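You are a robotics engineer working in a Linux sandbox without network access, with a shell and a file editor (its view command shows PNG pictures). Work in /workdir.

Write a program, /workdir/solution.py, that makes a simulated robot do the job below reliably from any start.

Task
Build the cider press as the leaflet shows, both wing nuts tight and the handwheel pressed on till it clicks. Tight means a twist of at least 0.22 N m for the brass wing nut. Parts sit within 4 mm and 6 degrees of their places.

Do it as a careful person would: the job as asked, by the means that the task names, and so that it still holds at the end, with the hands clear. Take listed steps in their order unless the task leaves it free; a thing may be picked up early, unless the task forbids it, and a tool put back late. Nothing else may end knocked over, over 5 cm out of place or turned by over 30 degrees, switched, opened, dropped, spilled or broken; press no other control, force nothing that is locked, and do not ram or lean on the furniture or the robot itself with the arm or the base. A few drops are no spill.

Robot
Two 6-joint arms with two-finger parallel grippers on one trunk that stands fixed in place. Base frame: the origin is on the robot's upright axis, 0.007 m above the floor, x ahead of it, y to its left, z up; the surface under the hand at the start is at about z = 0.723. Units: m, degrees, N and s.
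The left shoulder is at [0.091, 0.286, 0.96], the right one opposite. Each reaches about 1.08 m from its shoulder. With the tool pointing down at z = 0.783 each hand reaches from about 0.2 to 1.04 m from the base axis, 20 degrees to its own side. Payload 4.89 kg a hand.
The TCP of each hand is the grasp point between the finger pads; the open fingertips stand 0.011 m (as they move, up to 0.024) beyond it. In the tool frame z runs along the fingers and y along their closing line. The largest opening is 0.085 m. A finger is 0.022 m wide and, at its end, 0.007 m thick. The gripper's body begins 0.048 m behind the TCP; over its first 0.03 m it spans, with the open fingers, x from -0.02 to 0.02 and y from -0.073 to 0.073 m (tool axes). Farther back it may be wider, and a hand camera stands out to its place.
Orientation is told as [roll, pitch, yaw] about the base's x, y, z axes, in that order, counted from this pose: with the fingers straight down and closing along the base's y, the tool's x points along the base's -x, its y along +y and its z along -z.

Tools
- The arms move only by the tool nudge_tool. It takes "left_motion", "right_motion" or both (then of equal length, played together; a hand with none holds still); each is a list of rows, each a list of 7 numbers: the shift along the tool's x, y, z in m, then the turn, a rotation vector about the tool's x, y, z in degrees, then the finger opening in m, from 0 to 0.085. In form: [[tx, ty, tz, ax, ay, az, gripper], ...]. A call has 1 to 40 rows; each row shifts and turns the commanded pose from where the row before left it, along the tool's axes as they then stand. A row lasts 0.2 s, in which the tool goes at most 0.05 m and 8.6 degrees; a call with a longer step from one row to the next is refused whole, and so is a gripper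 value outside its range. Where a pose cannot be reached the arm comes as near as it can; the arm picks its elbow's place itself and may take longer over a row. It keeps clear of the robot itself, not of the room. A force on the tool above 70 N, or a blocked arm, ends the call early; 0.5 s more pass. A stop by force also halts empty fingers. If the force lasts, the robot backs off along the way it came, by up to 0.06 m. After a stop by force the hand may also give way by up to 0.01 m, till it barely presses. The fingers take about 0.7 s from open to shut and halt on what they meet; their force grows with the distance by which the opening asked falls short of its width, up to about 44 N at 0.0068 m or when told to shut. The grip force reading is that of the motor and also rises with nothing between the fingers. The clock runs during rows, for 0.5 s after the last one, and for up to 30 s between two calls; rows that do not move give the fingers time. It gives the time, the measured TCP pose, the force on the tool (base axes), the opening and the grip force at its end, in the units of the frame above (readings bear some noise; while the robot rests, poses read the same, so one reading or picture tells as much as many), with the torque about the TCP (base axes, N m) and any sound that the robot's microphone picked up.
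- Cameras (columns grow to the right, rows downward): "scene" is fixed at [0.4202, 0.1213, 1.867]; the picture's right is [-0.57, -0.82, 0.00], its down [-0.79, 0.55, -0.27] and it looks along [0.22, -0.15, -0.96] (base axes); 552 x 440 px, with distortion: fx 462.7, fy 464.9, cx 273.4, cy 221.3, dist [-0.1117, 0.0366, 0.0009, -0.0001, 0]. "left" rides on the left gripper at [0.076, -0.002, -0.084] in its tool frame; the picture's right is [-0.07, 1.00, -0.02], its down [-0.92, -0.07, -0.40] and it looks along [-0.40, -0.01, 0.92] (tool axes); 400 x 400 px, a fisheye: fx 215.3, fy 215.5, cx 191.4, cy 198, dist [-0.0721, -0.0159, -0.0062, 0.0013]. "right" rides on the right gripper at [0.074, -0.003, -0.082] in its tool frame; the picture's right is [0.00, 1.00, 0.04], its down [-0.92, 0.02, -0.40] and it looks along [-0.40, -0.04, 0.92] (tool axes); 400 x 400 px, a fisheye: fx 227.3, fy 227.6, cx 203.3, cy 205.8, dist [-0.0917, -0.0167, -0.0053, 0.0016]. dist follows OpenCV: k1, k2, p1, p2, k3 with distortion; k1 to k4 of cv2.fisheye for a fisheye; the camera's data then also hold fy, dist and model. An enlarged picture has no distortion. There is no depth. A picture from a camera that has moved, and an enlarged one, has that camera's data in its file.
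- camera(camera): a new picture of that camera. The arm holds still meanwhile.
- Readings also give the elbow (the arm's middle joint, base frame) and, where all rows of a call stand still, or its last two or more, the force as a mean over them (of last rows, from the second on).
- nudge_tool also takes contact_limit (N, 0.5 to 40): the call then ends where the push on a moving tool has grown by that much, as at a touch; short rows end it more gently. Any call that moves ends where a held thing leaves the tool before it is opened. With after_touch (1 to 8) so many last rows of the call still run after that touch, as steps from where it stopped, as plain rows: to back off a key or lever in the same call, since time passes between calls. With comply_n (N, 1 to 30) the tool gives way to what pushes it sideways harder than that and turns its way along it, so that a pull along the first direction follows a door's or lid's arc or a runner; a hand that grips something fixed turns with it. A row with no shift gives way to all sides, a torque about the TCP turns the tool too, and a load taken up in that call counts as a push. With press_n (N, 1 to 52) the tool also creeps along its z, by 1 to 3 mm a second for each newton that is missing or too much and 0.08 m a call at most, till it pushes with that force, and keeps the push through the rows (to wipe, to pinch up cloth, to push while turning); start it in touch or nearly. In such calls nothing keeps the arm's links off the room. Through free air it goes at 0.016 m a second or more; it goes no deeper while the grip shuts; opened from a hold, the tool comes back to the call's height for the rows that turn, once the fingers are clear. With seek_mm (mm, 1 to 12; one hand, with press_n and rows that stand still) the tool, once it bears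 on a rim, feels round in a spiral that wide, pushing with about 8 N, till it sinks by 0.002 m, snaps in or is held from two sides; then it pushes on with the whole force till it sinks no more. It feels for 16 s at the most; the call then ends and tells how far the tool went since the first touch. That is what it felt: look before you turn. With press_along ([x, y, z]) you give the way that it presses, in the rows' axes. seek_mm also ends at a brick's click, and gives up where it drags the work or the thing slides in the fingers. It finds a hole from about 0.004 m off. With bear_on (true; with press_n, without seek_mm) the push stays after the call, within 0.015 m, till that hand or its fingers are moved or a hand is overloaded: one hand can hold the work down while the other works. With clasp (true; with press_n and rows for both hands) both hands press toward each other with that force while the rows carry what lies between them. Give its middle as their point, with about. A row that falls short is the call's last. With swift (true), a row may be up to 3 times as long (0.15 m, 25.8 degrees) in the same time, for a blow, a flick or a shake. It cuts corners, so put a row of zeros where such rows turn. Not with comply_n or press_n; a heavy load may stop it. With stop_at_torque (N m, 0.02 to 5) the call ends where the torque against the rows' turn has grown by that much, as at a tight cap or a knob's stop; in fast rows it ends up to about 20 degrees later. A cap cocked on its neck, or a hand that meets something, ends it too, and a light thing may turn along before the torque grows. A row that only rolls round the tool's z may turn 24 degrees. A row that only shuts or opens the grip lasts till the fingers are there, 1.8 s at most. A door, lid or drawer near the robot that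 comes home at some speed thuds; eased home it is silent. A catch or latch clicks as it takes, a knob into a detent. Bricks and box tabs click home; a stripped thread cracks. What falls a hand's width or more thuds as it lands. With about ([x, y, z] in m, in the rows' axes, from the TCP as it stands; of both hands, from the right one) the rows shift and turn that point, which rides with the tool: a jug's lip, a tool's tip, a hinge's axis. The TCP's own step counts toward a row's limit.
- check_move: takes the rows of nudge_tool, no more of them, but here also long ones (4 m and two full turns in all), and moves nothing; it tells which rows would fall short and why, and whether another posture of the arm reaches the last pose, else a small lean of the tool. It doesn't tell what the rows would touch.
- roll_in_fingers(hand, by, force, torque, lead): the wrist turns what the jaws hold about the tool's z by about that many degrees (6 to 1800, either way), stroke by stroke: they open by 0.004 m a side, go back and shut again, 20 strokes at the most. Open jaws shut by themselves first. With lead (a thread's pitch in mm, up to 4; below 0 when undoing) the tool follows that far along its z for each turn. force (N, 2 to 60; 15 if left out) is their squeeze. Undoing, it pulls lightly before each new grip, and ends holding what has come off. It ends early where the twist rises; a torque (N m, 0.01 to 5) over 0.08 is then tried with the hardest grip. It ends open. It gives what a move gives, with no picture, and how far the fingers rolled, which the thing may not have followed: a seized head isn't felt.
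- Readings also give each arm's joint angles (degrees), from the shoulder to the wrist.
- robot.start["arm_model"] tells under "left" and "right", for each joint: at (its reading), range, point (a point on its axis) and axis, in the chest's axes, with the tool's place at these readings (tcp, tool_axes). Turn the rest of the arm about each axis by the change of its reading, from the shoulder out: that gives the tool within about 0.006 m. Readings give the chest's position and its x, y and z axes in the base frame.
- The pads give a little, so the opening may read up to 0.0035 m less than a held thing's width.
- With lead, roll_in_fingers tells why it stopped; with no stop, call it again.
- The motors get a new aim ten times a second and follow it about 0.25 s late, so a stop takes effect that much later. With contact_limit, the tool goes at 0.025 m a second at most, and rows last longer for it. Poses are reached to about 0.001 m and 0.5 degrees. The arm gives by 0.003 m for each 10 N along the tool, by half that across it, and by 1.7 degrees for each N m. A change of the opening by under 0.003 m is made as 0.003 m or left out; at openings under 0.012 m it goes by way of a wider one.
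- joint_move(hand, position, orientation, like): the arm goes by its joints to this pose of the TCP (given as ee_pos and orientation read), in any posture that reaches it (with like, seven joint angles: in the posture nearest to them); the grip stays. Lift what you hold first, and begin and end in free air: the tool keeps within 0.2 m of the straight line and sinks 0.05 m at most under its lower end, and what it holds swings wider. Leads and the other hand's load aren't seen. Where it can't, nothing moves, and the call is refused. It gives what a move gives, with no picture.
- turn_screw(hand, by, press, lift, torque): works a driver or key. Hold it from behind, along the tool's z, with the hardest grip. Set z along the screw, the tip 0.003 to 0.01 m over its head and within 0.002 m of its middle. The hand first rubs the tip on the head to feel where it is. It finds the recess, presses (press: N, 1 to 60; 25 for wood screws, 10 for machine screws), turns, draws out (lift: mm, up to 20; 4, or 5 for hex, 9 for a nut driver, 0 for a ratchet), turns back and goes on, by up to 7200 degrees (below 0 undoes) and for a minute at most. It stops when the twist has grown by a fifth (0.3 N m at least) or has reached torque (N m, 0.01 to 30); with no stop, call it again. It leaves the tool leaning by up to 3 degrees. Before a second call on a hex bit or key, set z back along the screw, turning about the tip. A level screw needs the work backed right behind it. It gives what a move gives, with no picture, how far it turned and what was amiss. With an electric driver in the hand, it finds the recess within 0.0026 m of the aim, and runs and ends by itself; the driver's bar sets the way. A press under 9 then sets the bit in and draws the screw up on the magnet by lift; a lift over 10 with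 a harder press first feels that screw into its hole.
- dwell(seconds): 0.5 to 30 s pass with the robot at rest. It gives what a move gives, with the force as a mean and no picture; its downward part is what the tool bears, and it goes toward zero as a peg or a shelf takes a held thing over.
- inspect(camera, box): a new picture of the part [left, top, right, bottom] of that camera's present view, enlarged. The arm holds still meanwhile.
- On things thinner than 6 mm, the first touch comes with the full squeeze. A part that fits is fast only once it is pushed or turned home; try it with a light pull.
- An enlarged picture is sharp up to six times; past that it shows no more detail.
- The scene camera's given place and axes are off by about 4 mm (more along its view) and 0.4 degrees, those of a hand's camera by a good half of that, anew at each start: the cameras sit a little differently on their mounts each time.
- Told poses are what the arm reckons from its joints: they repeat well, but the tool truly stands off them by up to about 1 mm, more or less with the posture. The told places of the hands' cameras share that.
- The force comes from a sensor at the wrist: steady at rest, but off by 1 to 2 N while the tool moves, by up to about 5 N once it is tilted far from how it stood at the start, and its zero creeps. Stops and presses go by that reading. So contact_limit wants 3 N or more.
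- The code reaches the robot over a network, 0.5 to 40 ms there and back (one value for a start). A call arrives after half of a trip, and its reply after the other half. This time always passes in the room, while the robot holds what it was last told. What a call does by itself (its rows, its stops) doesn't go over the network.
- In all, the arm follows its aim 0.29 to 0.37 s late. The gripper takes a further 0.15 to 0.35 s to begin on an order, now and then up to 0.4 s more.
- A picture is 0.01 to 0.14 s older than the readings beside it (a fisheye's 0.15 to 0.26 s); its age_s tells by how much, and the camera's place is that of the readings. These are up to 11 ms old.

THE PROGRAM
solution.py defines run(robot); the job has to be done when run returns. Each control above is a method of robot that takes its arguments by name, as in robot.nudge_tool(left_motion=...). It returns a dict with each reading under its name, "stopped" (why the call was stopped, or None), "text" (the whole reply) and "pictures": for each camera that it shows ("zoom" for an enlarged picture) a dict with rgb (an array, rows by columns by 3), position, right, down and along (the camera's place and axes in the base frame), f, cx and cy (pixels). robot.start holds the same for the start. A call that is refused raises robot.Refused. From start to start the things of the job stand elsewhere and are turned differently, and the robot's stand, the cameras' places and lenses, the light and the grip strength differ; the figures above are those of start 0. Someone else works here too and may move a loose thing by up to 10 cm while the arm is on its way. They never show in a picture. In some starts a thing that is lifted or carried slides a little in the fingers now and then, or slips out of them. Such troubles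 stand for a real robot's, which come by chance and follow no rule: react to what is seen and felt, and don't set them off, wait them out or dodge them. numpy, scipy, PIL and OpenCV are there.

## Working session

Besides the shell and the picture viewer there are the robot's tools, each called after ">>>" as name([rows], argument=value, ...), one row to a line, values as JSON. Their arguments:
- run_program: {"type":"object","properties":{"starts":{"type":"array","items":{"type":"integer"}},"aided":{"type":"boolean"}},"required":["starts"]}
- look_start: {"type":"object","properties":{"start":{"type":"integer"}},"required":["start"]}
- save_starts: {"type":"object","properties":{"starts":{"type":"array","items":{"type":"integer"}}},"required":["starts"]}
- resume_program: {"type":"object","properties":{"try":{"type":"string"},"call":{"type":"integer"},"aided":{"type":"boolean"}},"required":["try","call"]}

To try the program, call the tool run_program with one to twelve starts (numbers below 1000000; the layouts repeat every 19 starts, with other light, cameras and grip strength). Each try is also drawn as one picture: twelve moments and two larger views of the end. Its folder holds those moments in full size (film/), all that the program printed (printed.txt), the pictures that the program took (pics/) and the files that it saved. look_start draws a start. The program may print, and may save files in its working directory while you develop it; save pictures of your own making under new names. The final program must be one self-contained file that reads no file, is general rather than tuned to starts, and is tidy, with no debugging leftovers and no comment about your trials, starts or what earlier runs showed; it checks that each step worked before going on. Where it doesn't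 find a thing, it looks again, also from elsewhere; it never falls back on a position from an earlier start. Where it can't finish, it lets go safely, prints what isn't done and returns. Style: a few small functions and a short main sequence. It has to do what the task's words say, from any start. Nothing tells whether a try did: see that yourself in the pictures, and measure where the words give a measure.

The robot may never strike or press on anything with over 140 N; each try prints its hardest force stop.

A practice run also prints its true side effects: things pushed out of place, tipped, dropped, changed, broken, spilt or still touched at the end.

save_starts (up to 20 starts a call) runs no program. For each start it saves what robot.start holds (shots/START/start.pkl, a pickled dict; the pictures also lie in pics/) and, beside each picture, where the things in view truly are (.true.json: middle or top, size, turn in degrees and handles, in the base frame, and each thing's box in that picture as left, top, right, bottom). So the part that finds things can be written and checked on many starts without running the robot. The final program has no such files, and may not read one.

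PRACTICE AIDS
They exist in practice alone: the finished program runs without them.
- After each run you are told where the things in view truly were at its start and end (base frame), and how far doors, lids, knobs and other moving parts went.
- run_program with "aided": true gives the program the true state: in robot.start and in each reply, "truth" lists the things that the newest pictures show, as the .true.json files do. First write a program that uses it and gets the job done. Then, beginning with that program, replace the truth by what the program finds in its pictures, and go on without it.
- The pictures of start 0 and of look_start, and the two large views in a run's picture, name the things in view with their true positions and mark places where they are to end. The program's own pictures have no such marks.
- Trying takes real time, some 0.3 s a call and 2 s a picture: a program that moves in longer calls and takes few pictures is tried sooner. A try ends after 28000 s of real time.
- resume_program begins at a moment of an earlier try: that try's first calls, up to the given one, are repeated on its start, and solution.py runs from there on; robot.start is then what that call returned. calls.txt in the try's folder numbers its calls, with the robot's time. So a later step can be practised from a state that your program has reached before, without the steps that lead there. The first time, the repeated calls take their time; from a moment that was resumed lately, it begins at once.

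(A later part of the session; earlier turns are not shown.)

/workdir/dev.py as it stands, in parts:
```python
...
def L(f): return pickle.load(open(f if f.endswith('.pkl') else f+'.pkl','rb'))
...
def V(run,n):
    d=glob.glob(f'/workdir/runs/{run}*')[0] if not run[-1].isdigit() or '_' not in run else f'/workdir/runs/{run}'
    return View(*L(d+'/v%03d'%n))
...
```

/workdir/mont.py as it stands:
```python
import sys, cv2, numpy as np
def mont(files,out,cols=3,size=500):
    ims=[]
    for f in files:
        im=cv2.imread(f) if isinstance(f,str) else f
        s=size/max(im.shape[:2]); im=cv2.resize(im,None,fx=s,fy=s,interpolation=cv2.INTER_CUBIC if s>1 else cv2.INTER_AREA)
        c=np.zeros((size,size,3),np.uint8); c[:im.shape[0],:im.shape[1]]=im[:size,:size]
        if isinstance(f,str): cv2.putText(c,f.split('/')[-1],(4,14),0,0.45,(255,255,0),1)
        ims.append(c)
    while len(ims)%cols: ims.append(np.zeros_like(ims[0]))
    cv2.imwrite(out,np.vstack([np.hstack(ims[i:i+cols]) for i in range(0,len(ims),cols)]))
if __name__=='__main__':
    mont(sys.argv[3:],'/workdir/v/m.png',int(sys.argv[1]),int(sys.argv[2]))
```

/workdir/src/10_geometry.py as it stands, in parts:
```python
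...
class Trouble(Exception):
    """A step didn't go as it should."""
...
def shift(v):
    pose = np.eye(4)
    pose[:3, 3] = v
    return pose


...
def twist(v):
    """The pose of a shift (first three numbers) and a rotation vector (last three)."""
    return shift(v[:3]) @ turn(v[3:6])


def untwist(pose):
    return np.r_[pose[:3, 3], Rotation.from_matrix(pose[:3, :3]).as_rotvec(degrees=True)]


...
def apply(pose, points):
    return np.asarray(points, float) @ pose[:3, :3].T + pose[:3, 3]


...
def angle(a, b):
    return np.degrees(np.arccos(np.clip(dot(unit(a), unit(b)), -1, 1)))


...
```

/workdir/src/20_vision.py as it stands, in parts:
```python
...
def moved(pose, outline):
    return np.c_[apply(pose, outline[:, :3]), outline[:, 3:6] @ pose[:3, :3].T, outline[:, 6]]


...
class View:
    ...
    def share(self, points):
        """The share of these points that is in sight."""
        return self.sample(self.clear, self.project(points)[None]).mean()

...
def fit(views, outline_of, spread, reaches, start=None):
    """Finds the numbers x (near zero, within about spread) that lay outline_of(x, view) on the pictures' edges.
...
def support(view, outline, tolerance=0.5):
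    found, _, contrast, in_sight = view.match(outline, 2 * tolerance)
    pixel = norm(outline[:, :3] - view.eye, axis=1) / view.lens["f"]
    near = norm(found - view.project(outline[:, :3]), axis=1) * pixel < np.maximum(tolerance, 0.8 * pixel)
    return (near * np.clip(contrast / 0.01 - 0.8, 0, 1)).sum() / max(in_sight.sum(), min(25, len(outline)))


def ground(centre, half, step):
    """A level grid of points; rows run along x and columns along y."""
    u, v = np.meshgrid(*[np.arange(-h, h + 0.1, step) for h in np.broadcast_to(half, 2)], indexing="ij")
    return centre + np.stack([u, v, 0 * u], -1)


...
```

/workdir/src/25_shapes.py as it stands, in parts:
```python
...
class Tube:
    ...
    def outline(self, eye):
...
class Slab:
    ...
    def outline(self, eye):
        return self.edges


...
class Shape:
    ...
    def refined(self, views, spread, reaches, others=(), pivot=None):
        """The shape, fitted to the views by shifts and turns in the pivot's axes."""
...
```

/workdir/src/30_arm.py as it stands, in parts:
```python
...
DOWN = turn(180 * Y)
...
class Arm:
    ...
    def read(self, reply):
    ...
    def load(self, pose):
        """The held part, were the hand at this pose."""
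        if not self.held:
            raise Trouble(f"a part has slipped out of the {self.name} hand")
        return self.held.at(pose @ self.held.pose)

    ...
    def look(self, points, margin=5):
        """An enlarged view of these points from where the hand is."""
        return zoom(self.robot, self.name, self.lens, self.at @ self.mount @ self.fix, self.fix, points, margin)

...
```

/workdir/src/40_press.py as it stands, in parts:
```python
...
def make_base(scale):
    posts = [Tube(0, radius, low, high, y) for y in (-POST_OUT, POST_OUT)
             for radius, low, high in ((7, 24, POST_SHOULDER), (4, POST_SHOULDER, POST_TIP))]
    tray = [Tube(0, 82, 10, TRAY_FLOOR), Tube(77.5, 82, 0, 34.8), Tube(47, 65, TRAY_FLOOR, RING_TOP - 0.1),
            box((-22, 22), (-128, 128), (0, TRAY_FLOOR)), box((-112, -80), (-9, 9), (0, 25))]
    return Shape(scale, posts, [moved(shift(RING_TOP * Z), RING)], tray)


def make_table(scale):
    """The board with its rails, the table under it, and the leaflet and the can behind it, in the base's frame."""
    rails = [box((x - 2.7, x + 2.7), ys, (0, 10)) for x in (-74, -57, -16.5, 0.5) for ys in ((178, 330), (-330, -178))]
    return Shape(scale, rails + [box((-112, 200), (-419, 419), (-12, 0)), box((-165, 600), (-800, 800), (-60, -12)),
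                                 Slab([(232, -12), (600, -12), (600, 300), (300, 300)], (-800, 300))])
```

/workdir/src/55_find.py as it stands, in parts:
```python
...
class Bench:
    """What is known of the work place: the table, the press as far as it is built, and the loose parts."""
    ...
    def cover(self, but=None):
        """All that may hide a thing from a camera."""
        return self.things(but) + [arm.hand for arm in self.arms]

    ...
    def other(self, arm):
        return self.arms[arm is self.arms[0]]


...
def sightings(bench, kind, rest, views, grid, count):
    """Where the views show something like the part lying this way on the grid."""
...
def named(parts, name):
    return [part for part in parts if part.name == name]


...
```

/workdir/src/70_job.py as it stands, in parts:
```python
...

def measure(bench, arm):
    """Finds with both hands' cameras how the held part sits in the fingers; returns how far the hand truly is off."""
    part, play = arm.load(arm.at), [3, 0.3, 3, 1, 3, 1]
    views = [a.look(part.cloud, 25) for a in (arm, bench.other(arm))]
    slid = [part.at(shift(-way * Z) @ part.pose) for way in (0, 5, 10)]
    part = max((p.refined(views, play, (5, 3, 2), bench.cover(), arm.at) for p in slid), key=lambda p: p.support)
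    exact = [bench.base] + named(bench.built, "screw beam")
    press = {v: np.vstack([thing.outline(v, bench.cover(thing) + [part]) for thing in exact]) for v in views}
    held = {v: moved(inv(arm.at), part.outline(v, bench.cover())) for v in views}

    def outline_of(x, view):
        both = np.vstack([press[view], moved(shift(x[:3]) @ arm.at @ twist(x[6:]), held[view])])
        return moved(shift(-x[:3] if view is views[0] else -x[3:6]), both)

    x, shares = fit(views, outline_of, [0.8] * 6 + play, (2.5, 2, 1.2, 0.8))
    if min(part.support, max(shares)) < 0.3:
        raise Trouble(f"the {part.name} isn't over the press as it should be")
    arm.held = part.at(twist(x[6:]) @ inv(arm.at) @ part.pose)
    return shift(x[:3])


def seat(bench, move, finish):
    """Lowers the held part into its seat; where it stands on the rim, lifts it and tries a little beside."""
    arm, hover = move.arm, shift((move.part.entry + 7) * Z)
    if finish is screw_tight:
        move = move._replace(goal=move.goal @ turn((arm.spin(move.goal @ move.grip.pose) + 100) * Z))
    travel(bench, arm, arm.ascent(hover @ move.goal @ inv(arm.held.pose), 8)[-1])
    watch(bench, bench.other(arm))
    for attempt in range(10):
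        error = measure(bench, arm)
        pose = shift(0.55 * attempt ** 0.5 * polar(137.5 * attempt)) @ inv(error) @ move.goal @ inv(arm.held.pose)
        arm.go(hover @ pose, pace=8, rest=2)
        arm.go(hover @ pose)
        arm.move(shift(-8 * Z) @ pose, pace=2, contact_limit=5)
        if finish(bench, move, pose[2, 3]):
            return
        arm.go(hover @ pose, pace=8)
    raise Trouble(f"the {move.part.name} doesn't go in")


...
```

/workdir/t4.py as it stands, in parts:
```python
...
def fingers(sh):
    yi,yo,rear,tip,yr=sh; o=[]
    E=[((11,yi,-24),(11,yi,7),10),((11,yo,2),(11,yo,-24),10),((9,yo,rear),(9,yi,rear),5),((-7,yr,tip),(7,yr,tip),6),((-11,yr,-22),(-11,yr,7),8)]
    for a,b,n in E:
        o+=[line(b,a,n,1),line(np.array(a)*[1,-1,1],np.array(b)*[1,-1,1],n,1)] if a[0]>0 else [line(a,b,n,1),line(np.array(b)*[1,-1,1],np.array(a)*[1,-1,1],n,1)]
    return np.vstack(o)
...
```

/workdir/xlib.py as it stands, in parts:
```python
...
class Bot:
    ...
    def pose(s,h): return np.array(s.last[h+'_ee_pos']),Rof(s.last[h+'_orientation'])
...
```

View /workdir/v/m.png

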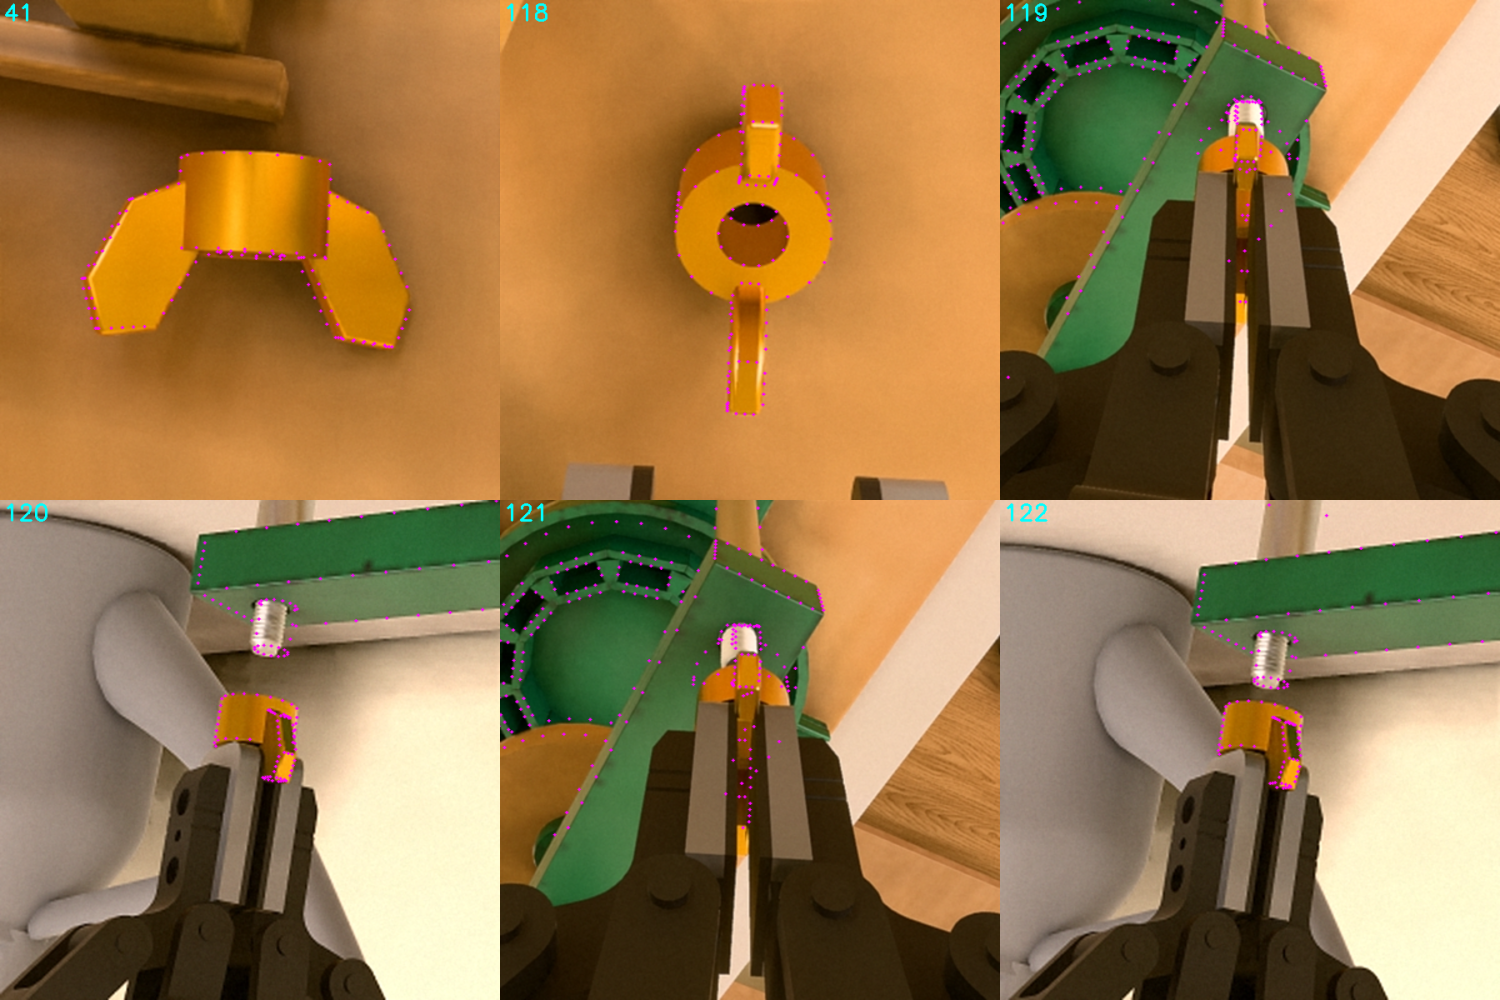

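```bash
cd /workdir && grep -v genexpr runs/019_start4/log.txt | cut -c1-150 | grep -v "relocate\|screw_tight\|twist_home" | head -90; cat runs/019_start26/log.txt | cut -c1-170 | head -20
```

```text
SWEEP 13 19 of 19 oa83[-67, -255, 51, 1] dr76[116, 214, 14, 1] ha73[51, -273, 11, 3] oa78[-91, -207, 51, 0] oa76[-9, -197, 49, 1] oa75[-85, 256, 49, 0
STEP 0 screw beam call 66 real 120
  fit examine screw [33, 34] sup 0.70 [-0.2 -0.2  0.1 -0.2 -0.5 -0.1]
 plan left c21 w15/27 tilt 20/20 spin 3/3 from [142.  11.  -1.  -0.  -0.  92.] FINAL
  fit take screw [35] sup 0.70 [-0.3  0.1 -0.3  0.1 -0.  -0. ]
  mv take l #75 [935.   30.1 838.4] dz -0.3 F [ 0.9  2.4 -0.4] Tz -0.12 w 15.2  
  meas 36 err [ 0.  -0.   0.5] held [-0.3 -0.1  0.   0.  -0.3  0.2] [0.77 0.67]
  mv seat l #82 [791.7  33.7 966.7] dz 8.3 F [ 1.1  1.3 -2.6] Tz -0.07 w 15.2 touch 
  reg 38 [-0.9 -0.3 -1.7] 0.74
  fit check screw [38] sup 0.68 [ 0.2  0.4  0.1  0.1  0.1 -0.1]
STEP 1 wing nut call 85 real 168
  fit examine wing  [39, 40] sup 0.89 [ 0.4  0.2  0.2  0.7  1.3 -1.5]
 plan left c26 w10/22 tilt 17/61 spin -76/-31 from [ -16.  400.    8.  -50.  112. -122.] [ -61.  379.    3.   -4.   29. -163.]
  fit take wing  [41] sup 0.95 [-0.3 -0.1  0.   0.  -0.  -0.2]
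  mv take l #94 [822.3 405.3 781.6] dz 0.3 F [-0.2 -0.8  1.2] Tz -0.01 w 10.5  
  mv set_down l #96 [758.  422.2 780. ] dz 3.5 F [0.4 3.1 1.1] Tz -0.18 w 10.5 touch 
STEP 1 wing nut call 98 real 209
  fit examine wing  [42, 43] sup 0.89 [ 1.4  2.4 -3.1  0.2 -0.   9.8]
 plan left c8 w40/52 tilt 0/0 spin 67/41 from [ -60.  381.   -0.    0.    0. -155.] [  65.  330.    0.   -0.   -0. -135.]
  fit take wing  [44] sup 0.91 [-0.1 -0.1 -0.   0.   0.   0.1]
  mv take l #106 [779.7 414.8 781.9] dz 0.6 F [0.2 0.1 0.4] Tz 0.01 w 40.2  
  mv set_down l #108 [898.7 351.4 781.8] dz 4.6 F [0.2 0.2 0.3] Tz 0.01 w 40.2 touch 
STEP 1 wing nut call 110 real 236
  fit examine wing  [45, 46] sup 0.92 [-0.   0.1  0.3 -0.3 -0.2 -0.3]
 plan left c10 w4/16 tilt 0/0 spin -34/85 from [ 65. 330.   0.  -0.  -0.  45.] FINAL
  fit take wing  [47] sup 0.81 [-0.3 -0.4  0.   0.   0.  -1.2]
  mv take l #118 [896.7 353.  785.9] dz -0.1 F [0.2 0.2 0.5] Tz 0.0 w 3.9  
  meas 48 err [-0.1 -0.2 -0.2] held [-0.2  0.1  0.3 -0.   0.7  1.2] [0.78 0.8 ]
  mv seat l #125 [808.5 141.3 967.6] dz 9.0 F [ 0.3 -0.4  1.2] Tz 0.02 w 3.9 touch 
  reg 50 [-0.8 -0.1 -1.7] 0.78
  fit check wing  [50] sup 0.41 [-0.1 -0.3 -0.1  0.1 -0.   0.1]
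STEP 2 wing nut call 198 real 555
  fit examine wing  [51, 52] sup 0.90 [-0.5 -0.6  1.5 -1.3  1.2  0.6]
 plan right c24 w40/52 tilt 5/71 spin -55/24 from [  67. -168.   10.   -2. -111.  104.] [ -59. -379.    3.  -20.   -3.   15.]
  fit take wing  [53] sup 0.94 [-0.4  0.1 -0.   0.   0.  -0. ]
  mv take r #207 [ 839.8 -156.6  774.8] dz -0.3 F [0.3 0.3 0.5] Tz 0.01 w 0.0  the held thing left the tool; the commanded pose  
TROUBLE the fingers didn't get the wing nut
SWEEP 54 16 of 17 oa87[-67, -255, 51, 1] dr75[116, 215, 15, 2] oa77[-8, -256, 50, 1] oa80[-91, -207, 50, 0] oa76[-34, 320, 49, 0] oa75[-85, 255, 49, 0
STEP 2 wing nut call 253 real 716
TROUBLE no wing nut is in sight
SWEEP 74 16 of 17 oa86[-67, -255, 51, 1] dr76[116, 215, 15, 2] ha75[51, -273, 11, 2] oa81[-91, -207, 50, 0] oa76[-34, 320, 49, 0] st75[118, -430, 7, 9
STEP 2 wing nut call 295 real 862
TROUBLE no wing nut is in sight
SWEEP 94 17 of 17 oa86[-67, -255, 51, 1] dr76[116, 215, 15, 1] ha74[51, -273, 11, 3] oa80[-91, -207, 50, 0] oa77[-31, -327, 50, 0] st74[118, -430, 7, 
STEP 2 wing nut call 337 real 1015
  fit examine wing  [114, 115] sup 0.88 [-0.7  0.   0.6  0.6  0.5  0.4]
 plan right c9 w4/16 tilt 0/0 spin -78/-68 from [  67. -152.    1.   -1.    0.   96.] FINAL
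  fit take wing  [116] sup 0.90 [-0.5 -0.1  0.   0.  -0.   0. ]
  mv take r #345 [ 848.1 -126.8  786.3] dz 0.1 F [0.1 0.6 0.7] Tz 0.01 w 3.9  
  meas 117 err [-0.8  0.1 -0.7] held [-0.4 -0.1  0.2  0.6 -0.3 -0.7] [0.78 0.73]
  mv seat r #352 [786.8 -78.3 967.9] dz 8.9 F [-0.5  0.7  0.7] Tz 0.03 w 3.9 touch 
  reg 119 [-0.3  0.3  0.7] 0.81
  fit check wing  [119] sup 0.25 [ 0.4  0.4 -0.  -0.1 -0.   0.2]
STEP 3 handwheel call 424 real 1369
  fit examine handw [120, 121] sup 0.69 [-0.5 -0.4  1.4 -0.5 -0.8 -0.7]
 plan right c11 w56/68 tilt 10/10 spin -103/-2 from [  50. -274.    0.   -2.    1.  -71.] FINAL
  fit take handw [122] sup 0.63 [-0.4  0.3 -0.  -0.  -0.   0. ]
  mv take r #433 [ 821.2 -247.1  779.1] dz 0.3 F [0.5 1.1 1.6] Tz 0.06 w 56.2  
  meas 123 err [-1.1 -0.  -0.4] held [-1.3 -0.1  1.3  0.5  2.2 -0.1] [0.72 0.69]
  mv seat r #440 [795.2  30.5 988.2] dz 11.1 F [0.  1.  1.2] Tz 0.01 w 56.2 touch 
  mv press_home l #446 [ 797.2   31.5 1006.3] dz 8.7 F [ 0.2 -1.2  2.7] Tz 0.03 w 0.0 touch 
  mv press_home l #447 [ 797.1   31.4 1006.1] dz -0.2 F [ 0.  -1.  15.2] Tz 0.03 w 0.0  
  mv press_home l #448 [ 797.1   31.4 1005.9] dz -0.3 F [-0.1 -0.6 26. ] Tz 0.03 w 0.0  
  mv press_home l #449 [ 797.    31.2 1004.8] dz -1.3 F [ 0.7 -3.  35. ] Tz 0.04 w 0.0  snap
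TROUBLE the left hand didn't arrive (out of reach)
SWEEP 125 15 of 16 oa88[-67, -255, 51, 1] oa84[-9, -255, 50, 0] dr77[116, 215, 14, 1] oa81[-91, -207, 50, 0] oa73[-85, -309, 50, 0] st73[118, -430, 7,
STEP 3 handwheel call 496 real 1511
TROUBLE no handwheel is in sight
SWEEP 145 15 of 16 oa89[-67, -255, 51, 0] oa78[-85, 256, 50, 0] dr76[116, 215, 14, 1] st75[118, -430, 7, 9] oa75[-31, -327, 50, 0] oa77[-91, -207, 50,
STEP 3 handwheel call 538 real 1589
TROUBLE no handwheel is in sight
SWEEP 165 15 of 16 oa84[-67, -255, 51, 0] dr78[116, 215, 14, 2] oa83[-91, -207, 50, 0] oa77[-34, 320, 50, 0] oa75[-86, 256, 50, 0] st74[118, -430, 7, 
STEP 3 handwheel call 580 real 1666
TROUBLE no handwheel is in sight
SWEEP 185 15 of 16 oa87[-67, -255, 52, 1] dr77[116, 215, 15, 2] oa77[-85, 256, 49, 0] oa77[-69, 206, 50, 0] st74[118, -430, 7, 9] oa74[-34, 320, 49, 1
STEP 3 handwheel call 622 real 1740
TROUBLE no handwheel is in sight
END real 1750
Traceback (most recent call last):
  File "solution.py", line 1371, in run
    try: _run(Counted(robot))
         ~~~~^^^^^^^^^^^^^^^^
  File "solution.py", line 1315, in run
    travel(bench, arm, arm.home)
    ~~~~~~^^^^^^^^^^^^^^^^^^^^^^
  File "solution.py", line 936, in travel
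    arm.go(*up, up[-1], down[-1], *down[::-1], rest=2)
    ~~~~~~^^^^^^^^^^^^^^^^^^^^^^^^^^^^^^^^^^^^^^^^^^^^
  File "solution.py", line 490, in go
    raise Trouble(f"the {self.name} hand didn't arrive ({stopped or 'out of reach'})")
<run_path>.Trouble: the left hand didn't arrive (out of reach)

END real 58
```

```bash
cd /workdir && ls runs/019_start26 | head -30 | tr '\n' ' '; tail -12 runs/019_start26/calls.txt | cut -c1-260; cat runs/019_start26/printed.txt | head -5 | cut -c1-300; ls runs/019_start26/film
```

```text
calls.txt film film.png log.txt pics printed.txt solution.py v001.pkl v002.pkl v003.pkl v004.pkl v005.pkl v006.pkl v007.pkl v008.pkl v009.pkl v010.pkl v011.pkl v012.pkl 18 29.4 s nudge_tool
19 29.4 s inspect
20 34.4 s nudge_tool
21 34.4 s inspect
22 37.5 s nudge_tool
23 37.5 s inspect
24 37.5 s inspect
25 41.8 s nudge_tool
26 43.8 s nudge_tool
27 50.1 s nudge_tool
28 54.7 s nudge_tool
29 60.9 s nudge_tool
Not done: the left hand didn't arrive (out of reach)
Traceback (most recent call last):
00_0s.png
01_4s.png
02_11s.png
03_16s.png
04_23s.png
05_29s.png
06_29s.png
07_34s.png
08_42s.png
09_50s.png
10_61s.png
11_61s.png
```

```bash
cd /workdir && python3 mont.py 3 520 runs/019_start26/film/08_42s.png runs/019_start26/film/09_50s.png runs/019_start26/film/10_61s.png
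```

```text
(no output)
```

View /workdir/v/m.png

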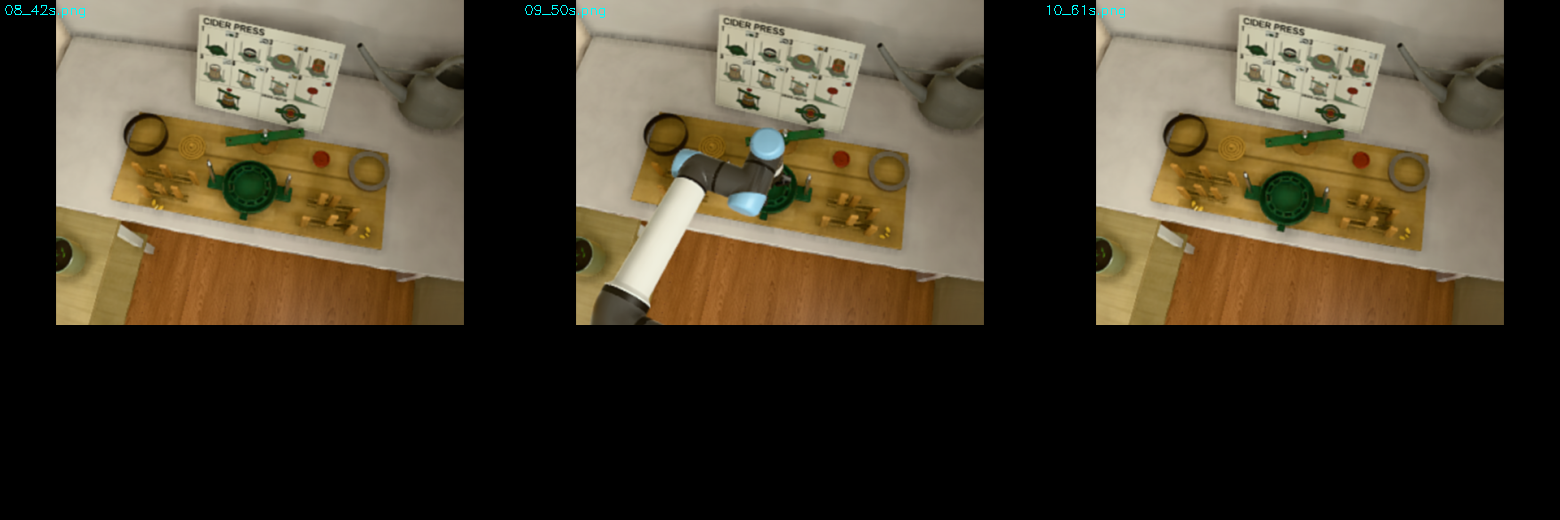

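```bash
cd /workdir && python3 -c "
from PIL import Image
im=Image.open('runs/019_start26/film.png'); print(im.size); w,h=im.size
im.crop((0,int(h*0.55),w,h)).save('v/m.png')"
```

```text
(1280, 1000)
```

View /workdir/v/m.png

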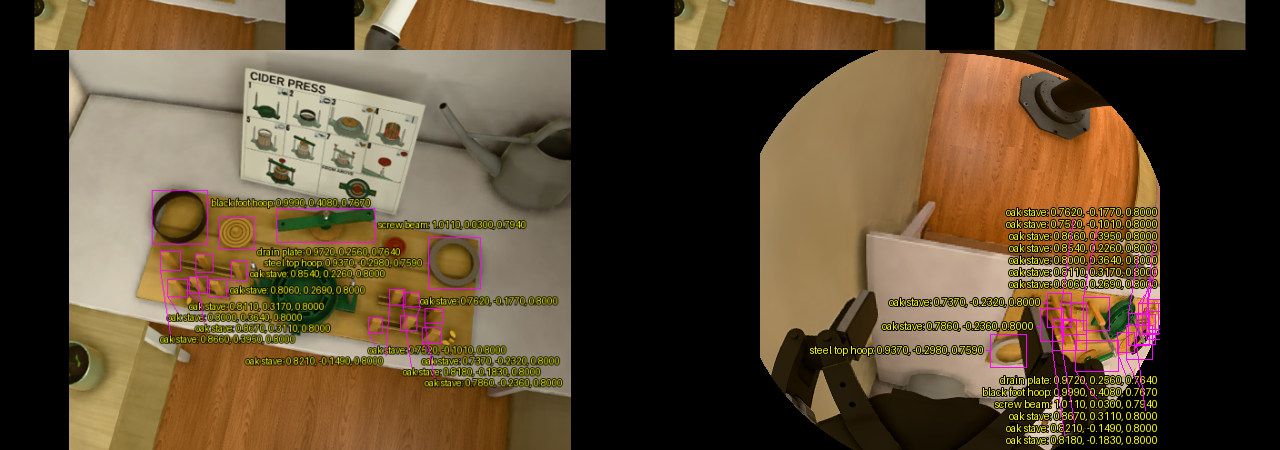

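```bash
cd /workdir && cat >> dev.py <<'EOF'
class FakeArm(Arm):
    def __init__(s,name,fix,mount,lens):
        s.name=name; s.side=1 if name=='left' else -1; s.shoulder=np.array([60,420*s.side,960]); s.home=shift([520,480*s.side,1100])@DOWN
        s.at=s.aim=s.home; s.width=s.opening=85; s.held=None; s.fix,s.mount,s.lens=fix,mount,lens
def kinds_of(scale): return {k.name:k for k in (f(scale) for f in (make_hoop,make_plate,make_stave,make_top_hoop,make_beam,make_nut,make_wheel))}
def state(run,call):
    fs=sorted(glob.glob(f'/workdir/runs/{run}/s*.pkl'),key=lambda f:abs(int(f.split('/s')[-1][:-4])-call)); s=L(fs[0]); b=Bench.__new__(Bench); K=kinds_of(s['scale'])
    b.arms=[FakeArm(n,*a) for n,a in zip(('left','right'),s['arms'])]; b.table=make_table(s['scale']).at(s['table']); b.base=make_base(s['scale']).at(s['base'])
    b.built=[K[n].at(p) for n,p in s['built']]; b.loose=[K[n].at(p) for n,p in s['loose']]; b.K=K; b.n=s['n']; b.doubted=[]; return b
def rel(b,p): return '%s%d%s'%(p.name[:2],100*p.support,np.rint(np.r_[apply(inv(b.table.pose),p.middle),angle(p.pose[:3,2],Z)]).astype(int).tolist())
EOF
grep -n "SWEEP\|TROUBLE\|STEP" runs/019_start0/log.txt | cut -c1-60 | tr '\n' ';'
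cat > t14.py <<'EOF'
from dev import *
for run,call,n0,at in (('019_start4',253,54,(67,-152)),('019_start4',295,74,(67,-152)),('019_start10',195,67,(14,-186))):
    b=state(run,call); views=[V(run,n) for n in range(n0,n0+20)]; kind=b.K['wing nut']
    grid=ground(apply(b.table.pose,35*X),[260,560],1.5)
    for rest in kind.rests:
        print(run,n0,[(round(float(s.score),2),rel(b,s.part)) for s in sightings(b,kind,rest,views,grid,5)])
    p=kind.at(b.table.pose@shift([*at,0])); print([n0+i for i,v in enumerate(views) if v.share(p.cloud)>.3])
EOF
OMP_NUM_THREADS=1 python3 t14.py
```

```text
3:SWEEP 13 19 of 19 ha74[141, -198, 10, 5] oa80[-67, 199, 50;4:STEP 0 screw beam call 66 real 172;21:STEP 1 wing nut call 91 real 236;27:STEP 1 wing nut call 104 real 271;33:TROUBLE the left hand didn't arrive (stopped in row 26 (l;36:SWEEP 47 18 of 18 oa81[-9, -215, 49, 0] oa82[-92, -193, 4;37:STEP 1 wing nut call 156 real 412;42:TROUBLE the fingers didn't get the wing nut;45:SWEEP 70 17 of 18 oa88[-87, -257, 51, 0] oa79[-27, 268, 4;46:STEP 1 wing nut call 208 real 620;52:STEP 1 wing nut call 220 real 676;58:TROUBLE the right hand didn't arrive (stopped in row 6 (r;61:SWEEP 96 17 of 18 oa89[-87, -257, 50, 0] oa82[-10, -254, ;62:STEP 1 wing nut call 273 real 808;95:STEP 2 wing nut call 356 real 1109;96:TROUBLE no wing nut is in sight;99:SWEEP 122 17 of 17 oa81[-27, 268, 48, 0] dr73[110, 200, 1;100:STEP 2 wing nut call 401 real 1248;101:TROUBLE the left hand didn't arrive (out of reach);019_start4 54 [(0.34, 'wi64[67, -152, 11, 2]'), (0.3, 'wi35[119, 215, 15, 9]'), (0.3, 'wi0[-54, 10, 11, 0]'), (0.29, 'wi36[-87, 16, 11, 2]'), (0.29, 'wi43[-69, -190, 7, 7]')]
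019_start4 54 [(0.54, 'wi43[134, 218, 3, 102]'), (0.53, 'wi36[109, 219, 10, 86]'), (0.5, 'wi33[110, 210, 12, 77]'), (0.5, 'wi34[121, 205, 12, 87]'), (0.49, 'wi34[97, 214, 10, 91]')]
[63, 65, 66, 67, 68, 69]
019_start4 74 [(0.34, 'wi68[67, -152, 10, 2]'), (0.3, 'wi34[119, 212, 9, 4]'), (0.29, 'wi46[-86, 14, 13, 10]'), (0.29, 'wi33[-83, 245, 9, 7]'), (0.28, 'wi0[-54, 8, 11, 0]')]
019_start4 74 [(0.55, 'wi40[110, 220, 13, 85]'), (0.52, 'wi41[133, 218, 6, 93]'), (0.51, 'wi36[111, 210, 12, 89]'), (0.5, 'wi36[112, 232, 11, 89]')]
[83, 85, 86, 87, 88, 89]
019_start10 67 [(0.4, 'wi74[-65, 382, 10, 1]'), (0.29, 'wi29[138, -229, 14, 3]'), (0.29, 'wi42[106, 237, 16, 5]'), (0.27, 'wi43[-180, 274, 8, 11]'), (0.26, 'wi45[-199, 274, 12, 7]')]
019_start10 67 [(0.54, 'wi38[92, 236, 10, 97]'), (0.51, 'wi42[100, 246, 9, 83]'), (0.5, 'wi37[150, -225, 9, 95]'), (0.5, 'wi42[121, 241, 6, 103]')]
[79, 80, 81, 82]
```

```bash
cd /workdir && cat > t15.py <<'EOF'
from dev import *
import time
run='019_start10'; b=state(run,340); arm=b.arms[1]; kind=b.K['wing nut']; b.loose=[p for p in b.loose if p.name!='wing nut']
for n in (119,121,162):
    views=[V(run,n),V(run,n+1)]
    for a,v in zip((arm,b.other(arm)),views): a.at=v.pose@inv(a.fix)@inv(a.mount)
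    arm.width=3.6; arm.held=kind.at(inv(kind.grips[0].pose)); part=arm.load(arm.at); play=[3,.3,3,1,3,1]
    print(n,arm.at[:3,3],apply(inv(arm.at),views[1].eye))
    for dx,dz in product((0,-4,4),(0,5,10)):
        t=time.time(); p=part.at(arm.at@shift([dx,0,dz])@inv(arm.at)@part.pose).refined(views,play,(5,3,2),b.cover(),arm.at)
        print('  ',dx,dz,untwist(inv(arm.at)@p.pose@inv(arm.held.pose)).round(1),'%.2f'%p.support,[round(support(v,p.outline(v,b.cover())),2) for v in views],[len(p.outline(v,b.cover())) for v in views],'%.2f'%(time.time()-t))
EOF
OMP_NUM_THREADS=1 python3 t15.py
```

```text
119 [ 760.5  -167.92  981.97] [-398.49  178.34  -85.23]
   0 0 [-0.4  0.1  0.1 -0.5  1.2 -0.3] 0.63 [np.float64(0.84), np.float64(0.46)] [61, 72] 0.08
   0 5 [ 2.6  0.2  4.5 -0.5  0.3  0.5] 0.59 [np.float64(0.59), np.float64(0.59)] [76, 88] 0.07
   0 10 [-0.7  0.3 10.5 -0.8 -0.4  0.6] 0.48 [np.float64(0.64), np.float64(0.36)] [76, 104] 0.07
   -4 0 [-0.7  0.1  0.1 -0.5  1.8 -0.5] 0.62 [np.float64(0.8), np.float64(0.47)] [61, 72] 0.07
   -4 5 [-2.6  0.   3.  -0.3  2.   0.3] 0.59 [np.float64(0.75), np.float64(0.48)] [61, 84] 0.07
   -4 10 [-5.6  0.2 10.8 -0.5 -0.9 -0.2] 0.48 [np.float64(0.73), np.float64(0.36)] [52, 105] 0.07
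   4 0 [ 4.   0.   1.7 -0.  -0.5  0. ] 0.72 [np.float64(0.63), np.float64(0.82)] [72, 72] 0.07
   4 5 [ 4.   0.   1.8  0.  -0.7  0. ] 0.75 [np.float64(0.67), np.float64(0.82)] [73, 72] 0.07
   4 10 [ 3.7  0.2  8.7 -0.5 -1.8 -0.1] 0.36 [np.float64(0.31), np.float64(0.43)] [80, 98] 0.07
121 [ 757.87 -165.12  977.07] [-394.11  179.02  -89.18]
   0 0 [-0.7  0.1  0.1 -0.6  1.6 -0.5] 0.69 [np.float64(0.89), np.float64(0.52)] [61, 72] 0.07
   0 5 [ 2.4  0.1  4.5 -0.3  1.7 -0. ] 0.62 [np.float64(0.55), np.float64(0.66)] [76, 83] 0.07
   0 10 [-0.4  0.3 11.4 -0.8  0.4  0.3] 0.44 [np.float64(0.48), np.float64(0.42)] [84, 105] 0.07
   -4 0 [-0.7  0.1  0.1 -0.6  1.7 -0.5] 0.70 [np.float64(0.88), np.float64(0.54)] [60, 72] 0.07
   -4 5 [-2.6  0.1  3.  -0.5  1.2  0.2] 0.60 [np.float64(0.76), np.float64(0.48)] [59, 84] 0.07
   -4 10 [-5.1  0.2 10.9 -0.7 -0.8  0.2] 0.53 [np.float64(0.7), np.float64(0.45)] [57, 105] 0.07
   4 0 [ 4.4 -0.   1.8  0.4  0.1  0.2] 0.62 [np.float64(0.5), np.float64(0.76)] [74, 68] 0.07
   4 5 [ 3.2  0.1  4.7 -0.3 -0.5  0.1] 0.58 [np.float64(0.51), np.float64(0.62)] [70, 85] 0.07
   4 10 [ 5.1 -0.1 10.5  0.2 -1.5 -0.3] 0.44 [np.float64(0.39), np.float64(0.5)] [97, 103] 0.08
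162 [ 760.09 -167.85  981.83] [-399.86  177.21  -85.89]
   0 0 [-0.1  0.1 -0.7 -0.6  0.9 -0.9] 0.77 [np.float64(0.85), np.float64(0.69)] [61, 72] 0.07
   0 5 [ 2.9 -0.   3.7  0.1  0.5  0.3] 0.59 [np.float64(0.61), np.float64(0.58)] [75, 79] 0.07
   0 10 [-0.1  0.3 10.4 -0.9  0.   0.1] 0.48 [np.float64(0.59), np.float64(0.39)] [79, 104] 0.08
   -4 0 [-0.2  0.2 -0.8 -0.6  1.1 -1. ] 0.78 [np.float64(0.85), np.float64(0.72)] [62, 72] 0.08
   -4 5 [-2.1  0.1  2.  -0.3  2.  -0.2] 0.55 [np.float64(0.76), np.float64(0.39)] [58, 80] 0.08
   -4 10 [-6.1  0.1 11.9 -0.4 -1.6  0. ] 0.56 [np.float64(0.67), np.float64(0.52)] [55, 109] 0.08
   4 0 [ 4.8 -0.1  0.9  0.9 -1.4  0.4] 0.65 [np.float64(0.56), np.float64(0.75)] [72, 68] 0.08
   4 5 [ 3.  -0.1  3.7  0.4  0.2  0. ] 0.59 [np.float64(0.59), np.float64(0.58)] [74, 80] 0.08
   4 10 [ 2.   0.1 10.8 -0.3  0.2 -0.2] 0.37 [np.float64(0.41), np.float64(0.34)] [80, 103] 0.08
```

```bash
cd /workdir && python3 - <<'EOF'
import re
s=open('src/70_job.py').read()
a=s.index('def measure('); b=s.index('def seat(')
s=s[:a]+'''def measure(bench, arm):
    """Finds with both hands' cameras how the held part sits in the fingers; returns how far the hand truly is off.

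    The twelve numbers fitted are the shifts of this hand and of the other one, and the part's play in the fingers."""
    part, cover = arm.load(arm.at), bench.cover()
    views = [a.look(part.cloud, 25) for a in (arm, bench.other(arm))]
    exact = [bench.base] + named(bench.built, "screw beam")
    press = {v: np.vstack([thing.outline(v, bench.cover(thing) + [part]) for thing in exact]) for v in views}
    camera = lambda x, view: shift(-x[:3] if view is views[0] else -x[3:6])
    posed = lambda x: shift(x[:3]) @ arm.at @ twist(x[6:]) @ arm.held.pose

    def fitted(slide):
        x = np.r_[np.zeros(6), -slide * arm.at[2, :3], np.zeros(3)]
        for reaches in ((4, 3, 2), (1.5, 1, 0.8)):
            held = {v: moved(inv(posed(x)), part.at(posed(x)).outline(v, cover)) for v in views}
            outline_of = lambda x, v: moved(camera(x, v), np.vstack([press[v], moved(posed(x), held[v])]))
            x, _ = fit(views, outline_of, [0.8] * 6 + [3, 0.3, 3, 1, 3, 1], reaches, x)
        return np.mean([support(v, moved(camera(x, v) @ posed(x), held[v])) for v in views]), x

    share, x = max(map(fitted, (0, 4, 8, 12)), key=lambda found: found[0] - 0.005 * norm(found[1][6:9]))
    if share < 0.3:
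        raise Trouble(f"the {part.name} isn't over the press as it should be")
    arm.held = part.at(twist(x[6:]) @ arm.held.pose)
    return shift(x[:3])


'''+s[b:]
open('src/70_job.py','w').write(s)
EOF
cat > t15.py <<'EOF'
from dev import *
import dev,time
run='019_start10'; b=state(run,340); kind=b.K['wing nut']; b.loose=[p for p in b.loose if p.name!='wing nut']
_sup=dev.support; _max=max
def mx(*a,**k):
    if isinstance(a[0],map):
        l=list(a[0]); [print('    %.2f'%s,x.round(1)) for s,x in l]; return _max(l,**k)
    return _max(*a,**k)
dev.max=mx
for n,i in ((90,0),(119,1),(121,1),(162,1)):
    views=[V(run,n),V(run,n+1)]; arm=b.arms[i]; b.other(arm).width=85
    for a,v in zip((arm,b.other(arm)),views): a.at=v.pose@inv(a.fix)@inv(a.mount); a.look=lambda *x,v=v:v
    arm.width=3.6; arm.held=kind.at(inv(kind.grips[0].pose))
    print(n,arm.at[:3,3],apply(inv(arm.at),views[1].eye)); t=time.time(); measure(b,arm); print(time.time()-t)
EOF
OMP_NUM_THREADS=1 python3 t15.py
```

```text
90 [781.27  47.9  982.38] [317.09 300.51 -87.79]
    0.77 [ 0.8 -0.1 -0.1 -0.  -0.4 -0.8 -0.8 -0.1  1.2 -0.  -0.9 -0.3]
    0.76 [ 0.8 -0.1 -0.1 -0.  -0.4 -0.8 -0.8 -0.1  1.2 -0.  -0.9 -0.3]
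    0.41 [ 0.1  0.2 -0.2 -0.  -0.4 -0.8  2.2 -0.   5.1  0.1 -0.3 -0.1]
    0.38 [ 0.7 -0.  -0.7 -0.  -0.4 -0.8 -0.1 -0.  10.2  0.1  2.3 -0.2]
0.4169614315032959
119 [ 760.5  -167.92  981.97] [-398.49  178.34  -85.23]
    0.78 [ 0.4  0.5  0.4  1.3  1.2 -0.2 -0.9  0.   0.9 -0.5  1.2 -0.1]
    0.77 [ 0.4  0.4  0.4  1.3  1.2 -0.2 -1.   0.   0.9 -0.4  1.1 -0.1]
    0.44 [ 0.4  0.5  0.3  1.   0.9 -0.   1.1 -0.   6.5  0.1  1.  -0. ]
    0.45 [ 0.4  0.6  0.1  0.9  0.8  0.  -0.7  0.1 10.4 -0.6  2.1  0.6]
0.4190714359283447
121 [ 757.87 -165.12  977.07] [-394.11  179.02  -89.18]
    0.79 [ 0.6  0.3  0.4  1.4  1.3 -0.3 -1.2  0.1  0.9 -0.5  1.1 -0. ]
    0.81 [ 0.6  0.3  0.4  1.4  1.3 -0.3 -0.9  0.   1.  -0.4  0.9  0.1]
    0.63 [0.6 0.3 0.3 0.7 0.6 0.  2.5 0.  4.8 0.  1.2 0.5]
    0.49 [ 0.5  0.4  0.1  1.   1.  -0.1 -0.3  0.1 10.8 -0.2  1.5  0.1]
0.4202382564544678
162 [ 760.09 -167.85  981.83] [-399.86  177.21  -85.89]
    0.82 [ 0.9  0.7  0.6  1.3  1.3 -0.4 -0.7  0.   0.4 -0.2  0.5 -0.2]
    0.64 [ 0.9  0.7  0.6  1.3  1.4 -0.5 -2.1  0.   3.  -0.3  0.8 -0.2]
    0.51 [ 0.9  0.7  0.5  0.8  0.9 -0.2  1.5 -0.   6.5 -0.   1.3 -0. ]
    0.48 [ 0.9  0.7  0.4  0.9  1.  -0.2 -0.3  0.  10.7 -0.3  1.  -0. ]
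0.42581963539123535
```

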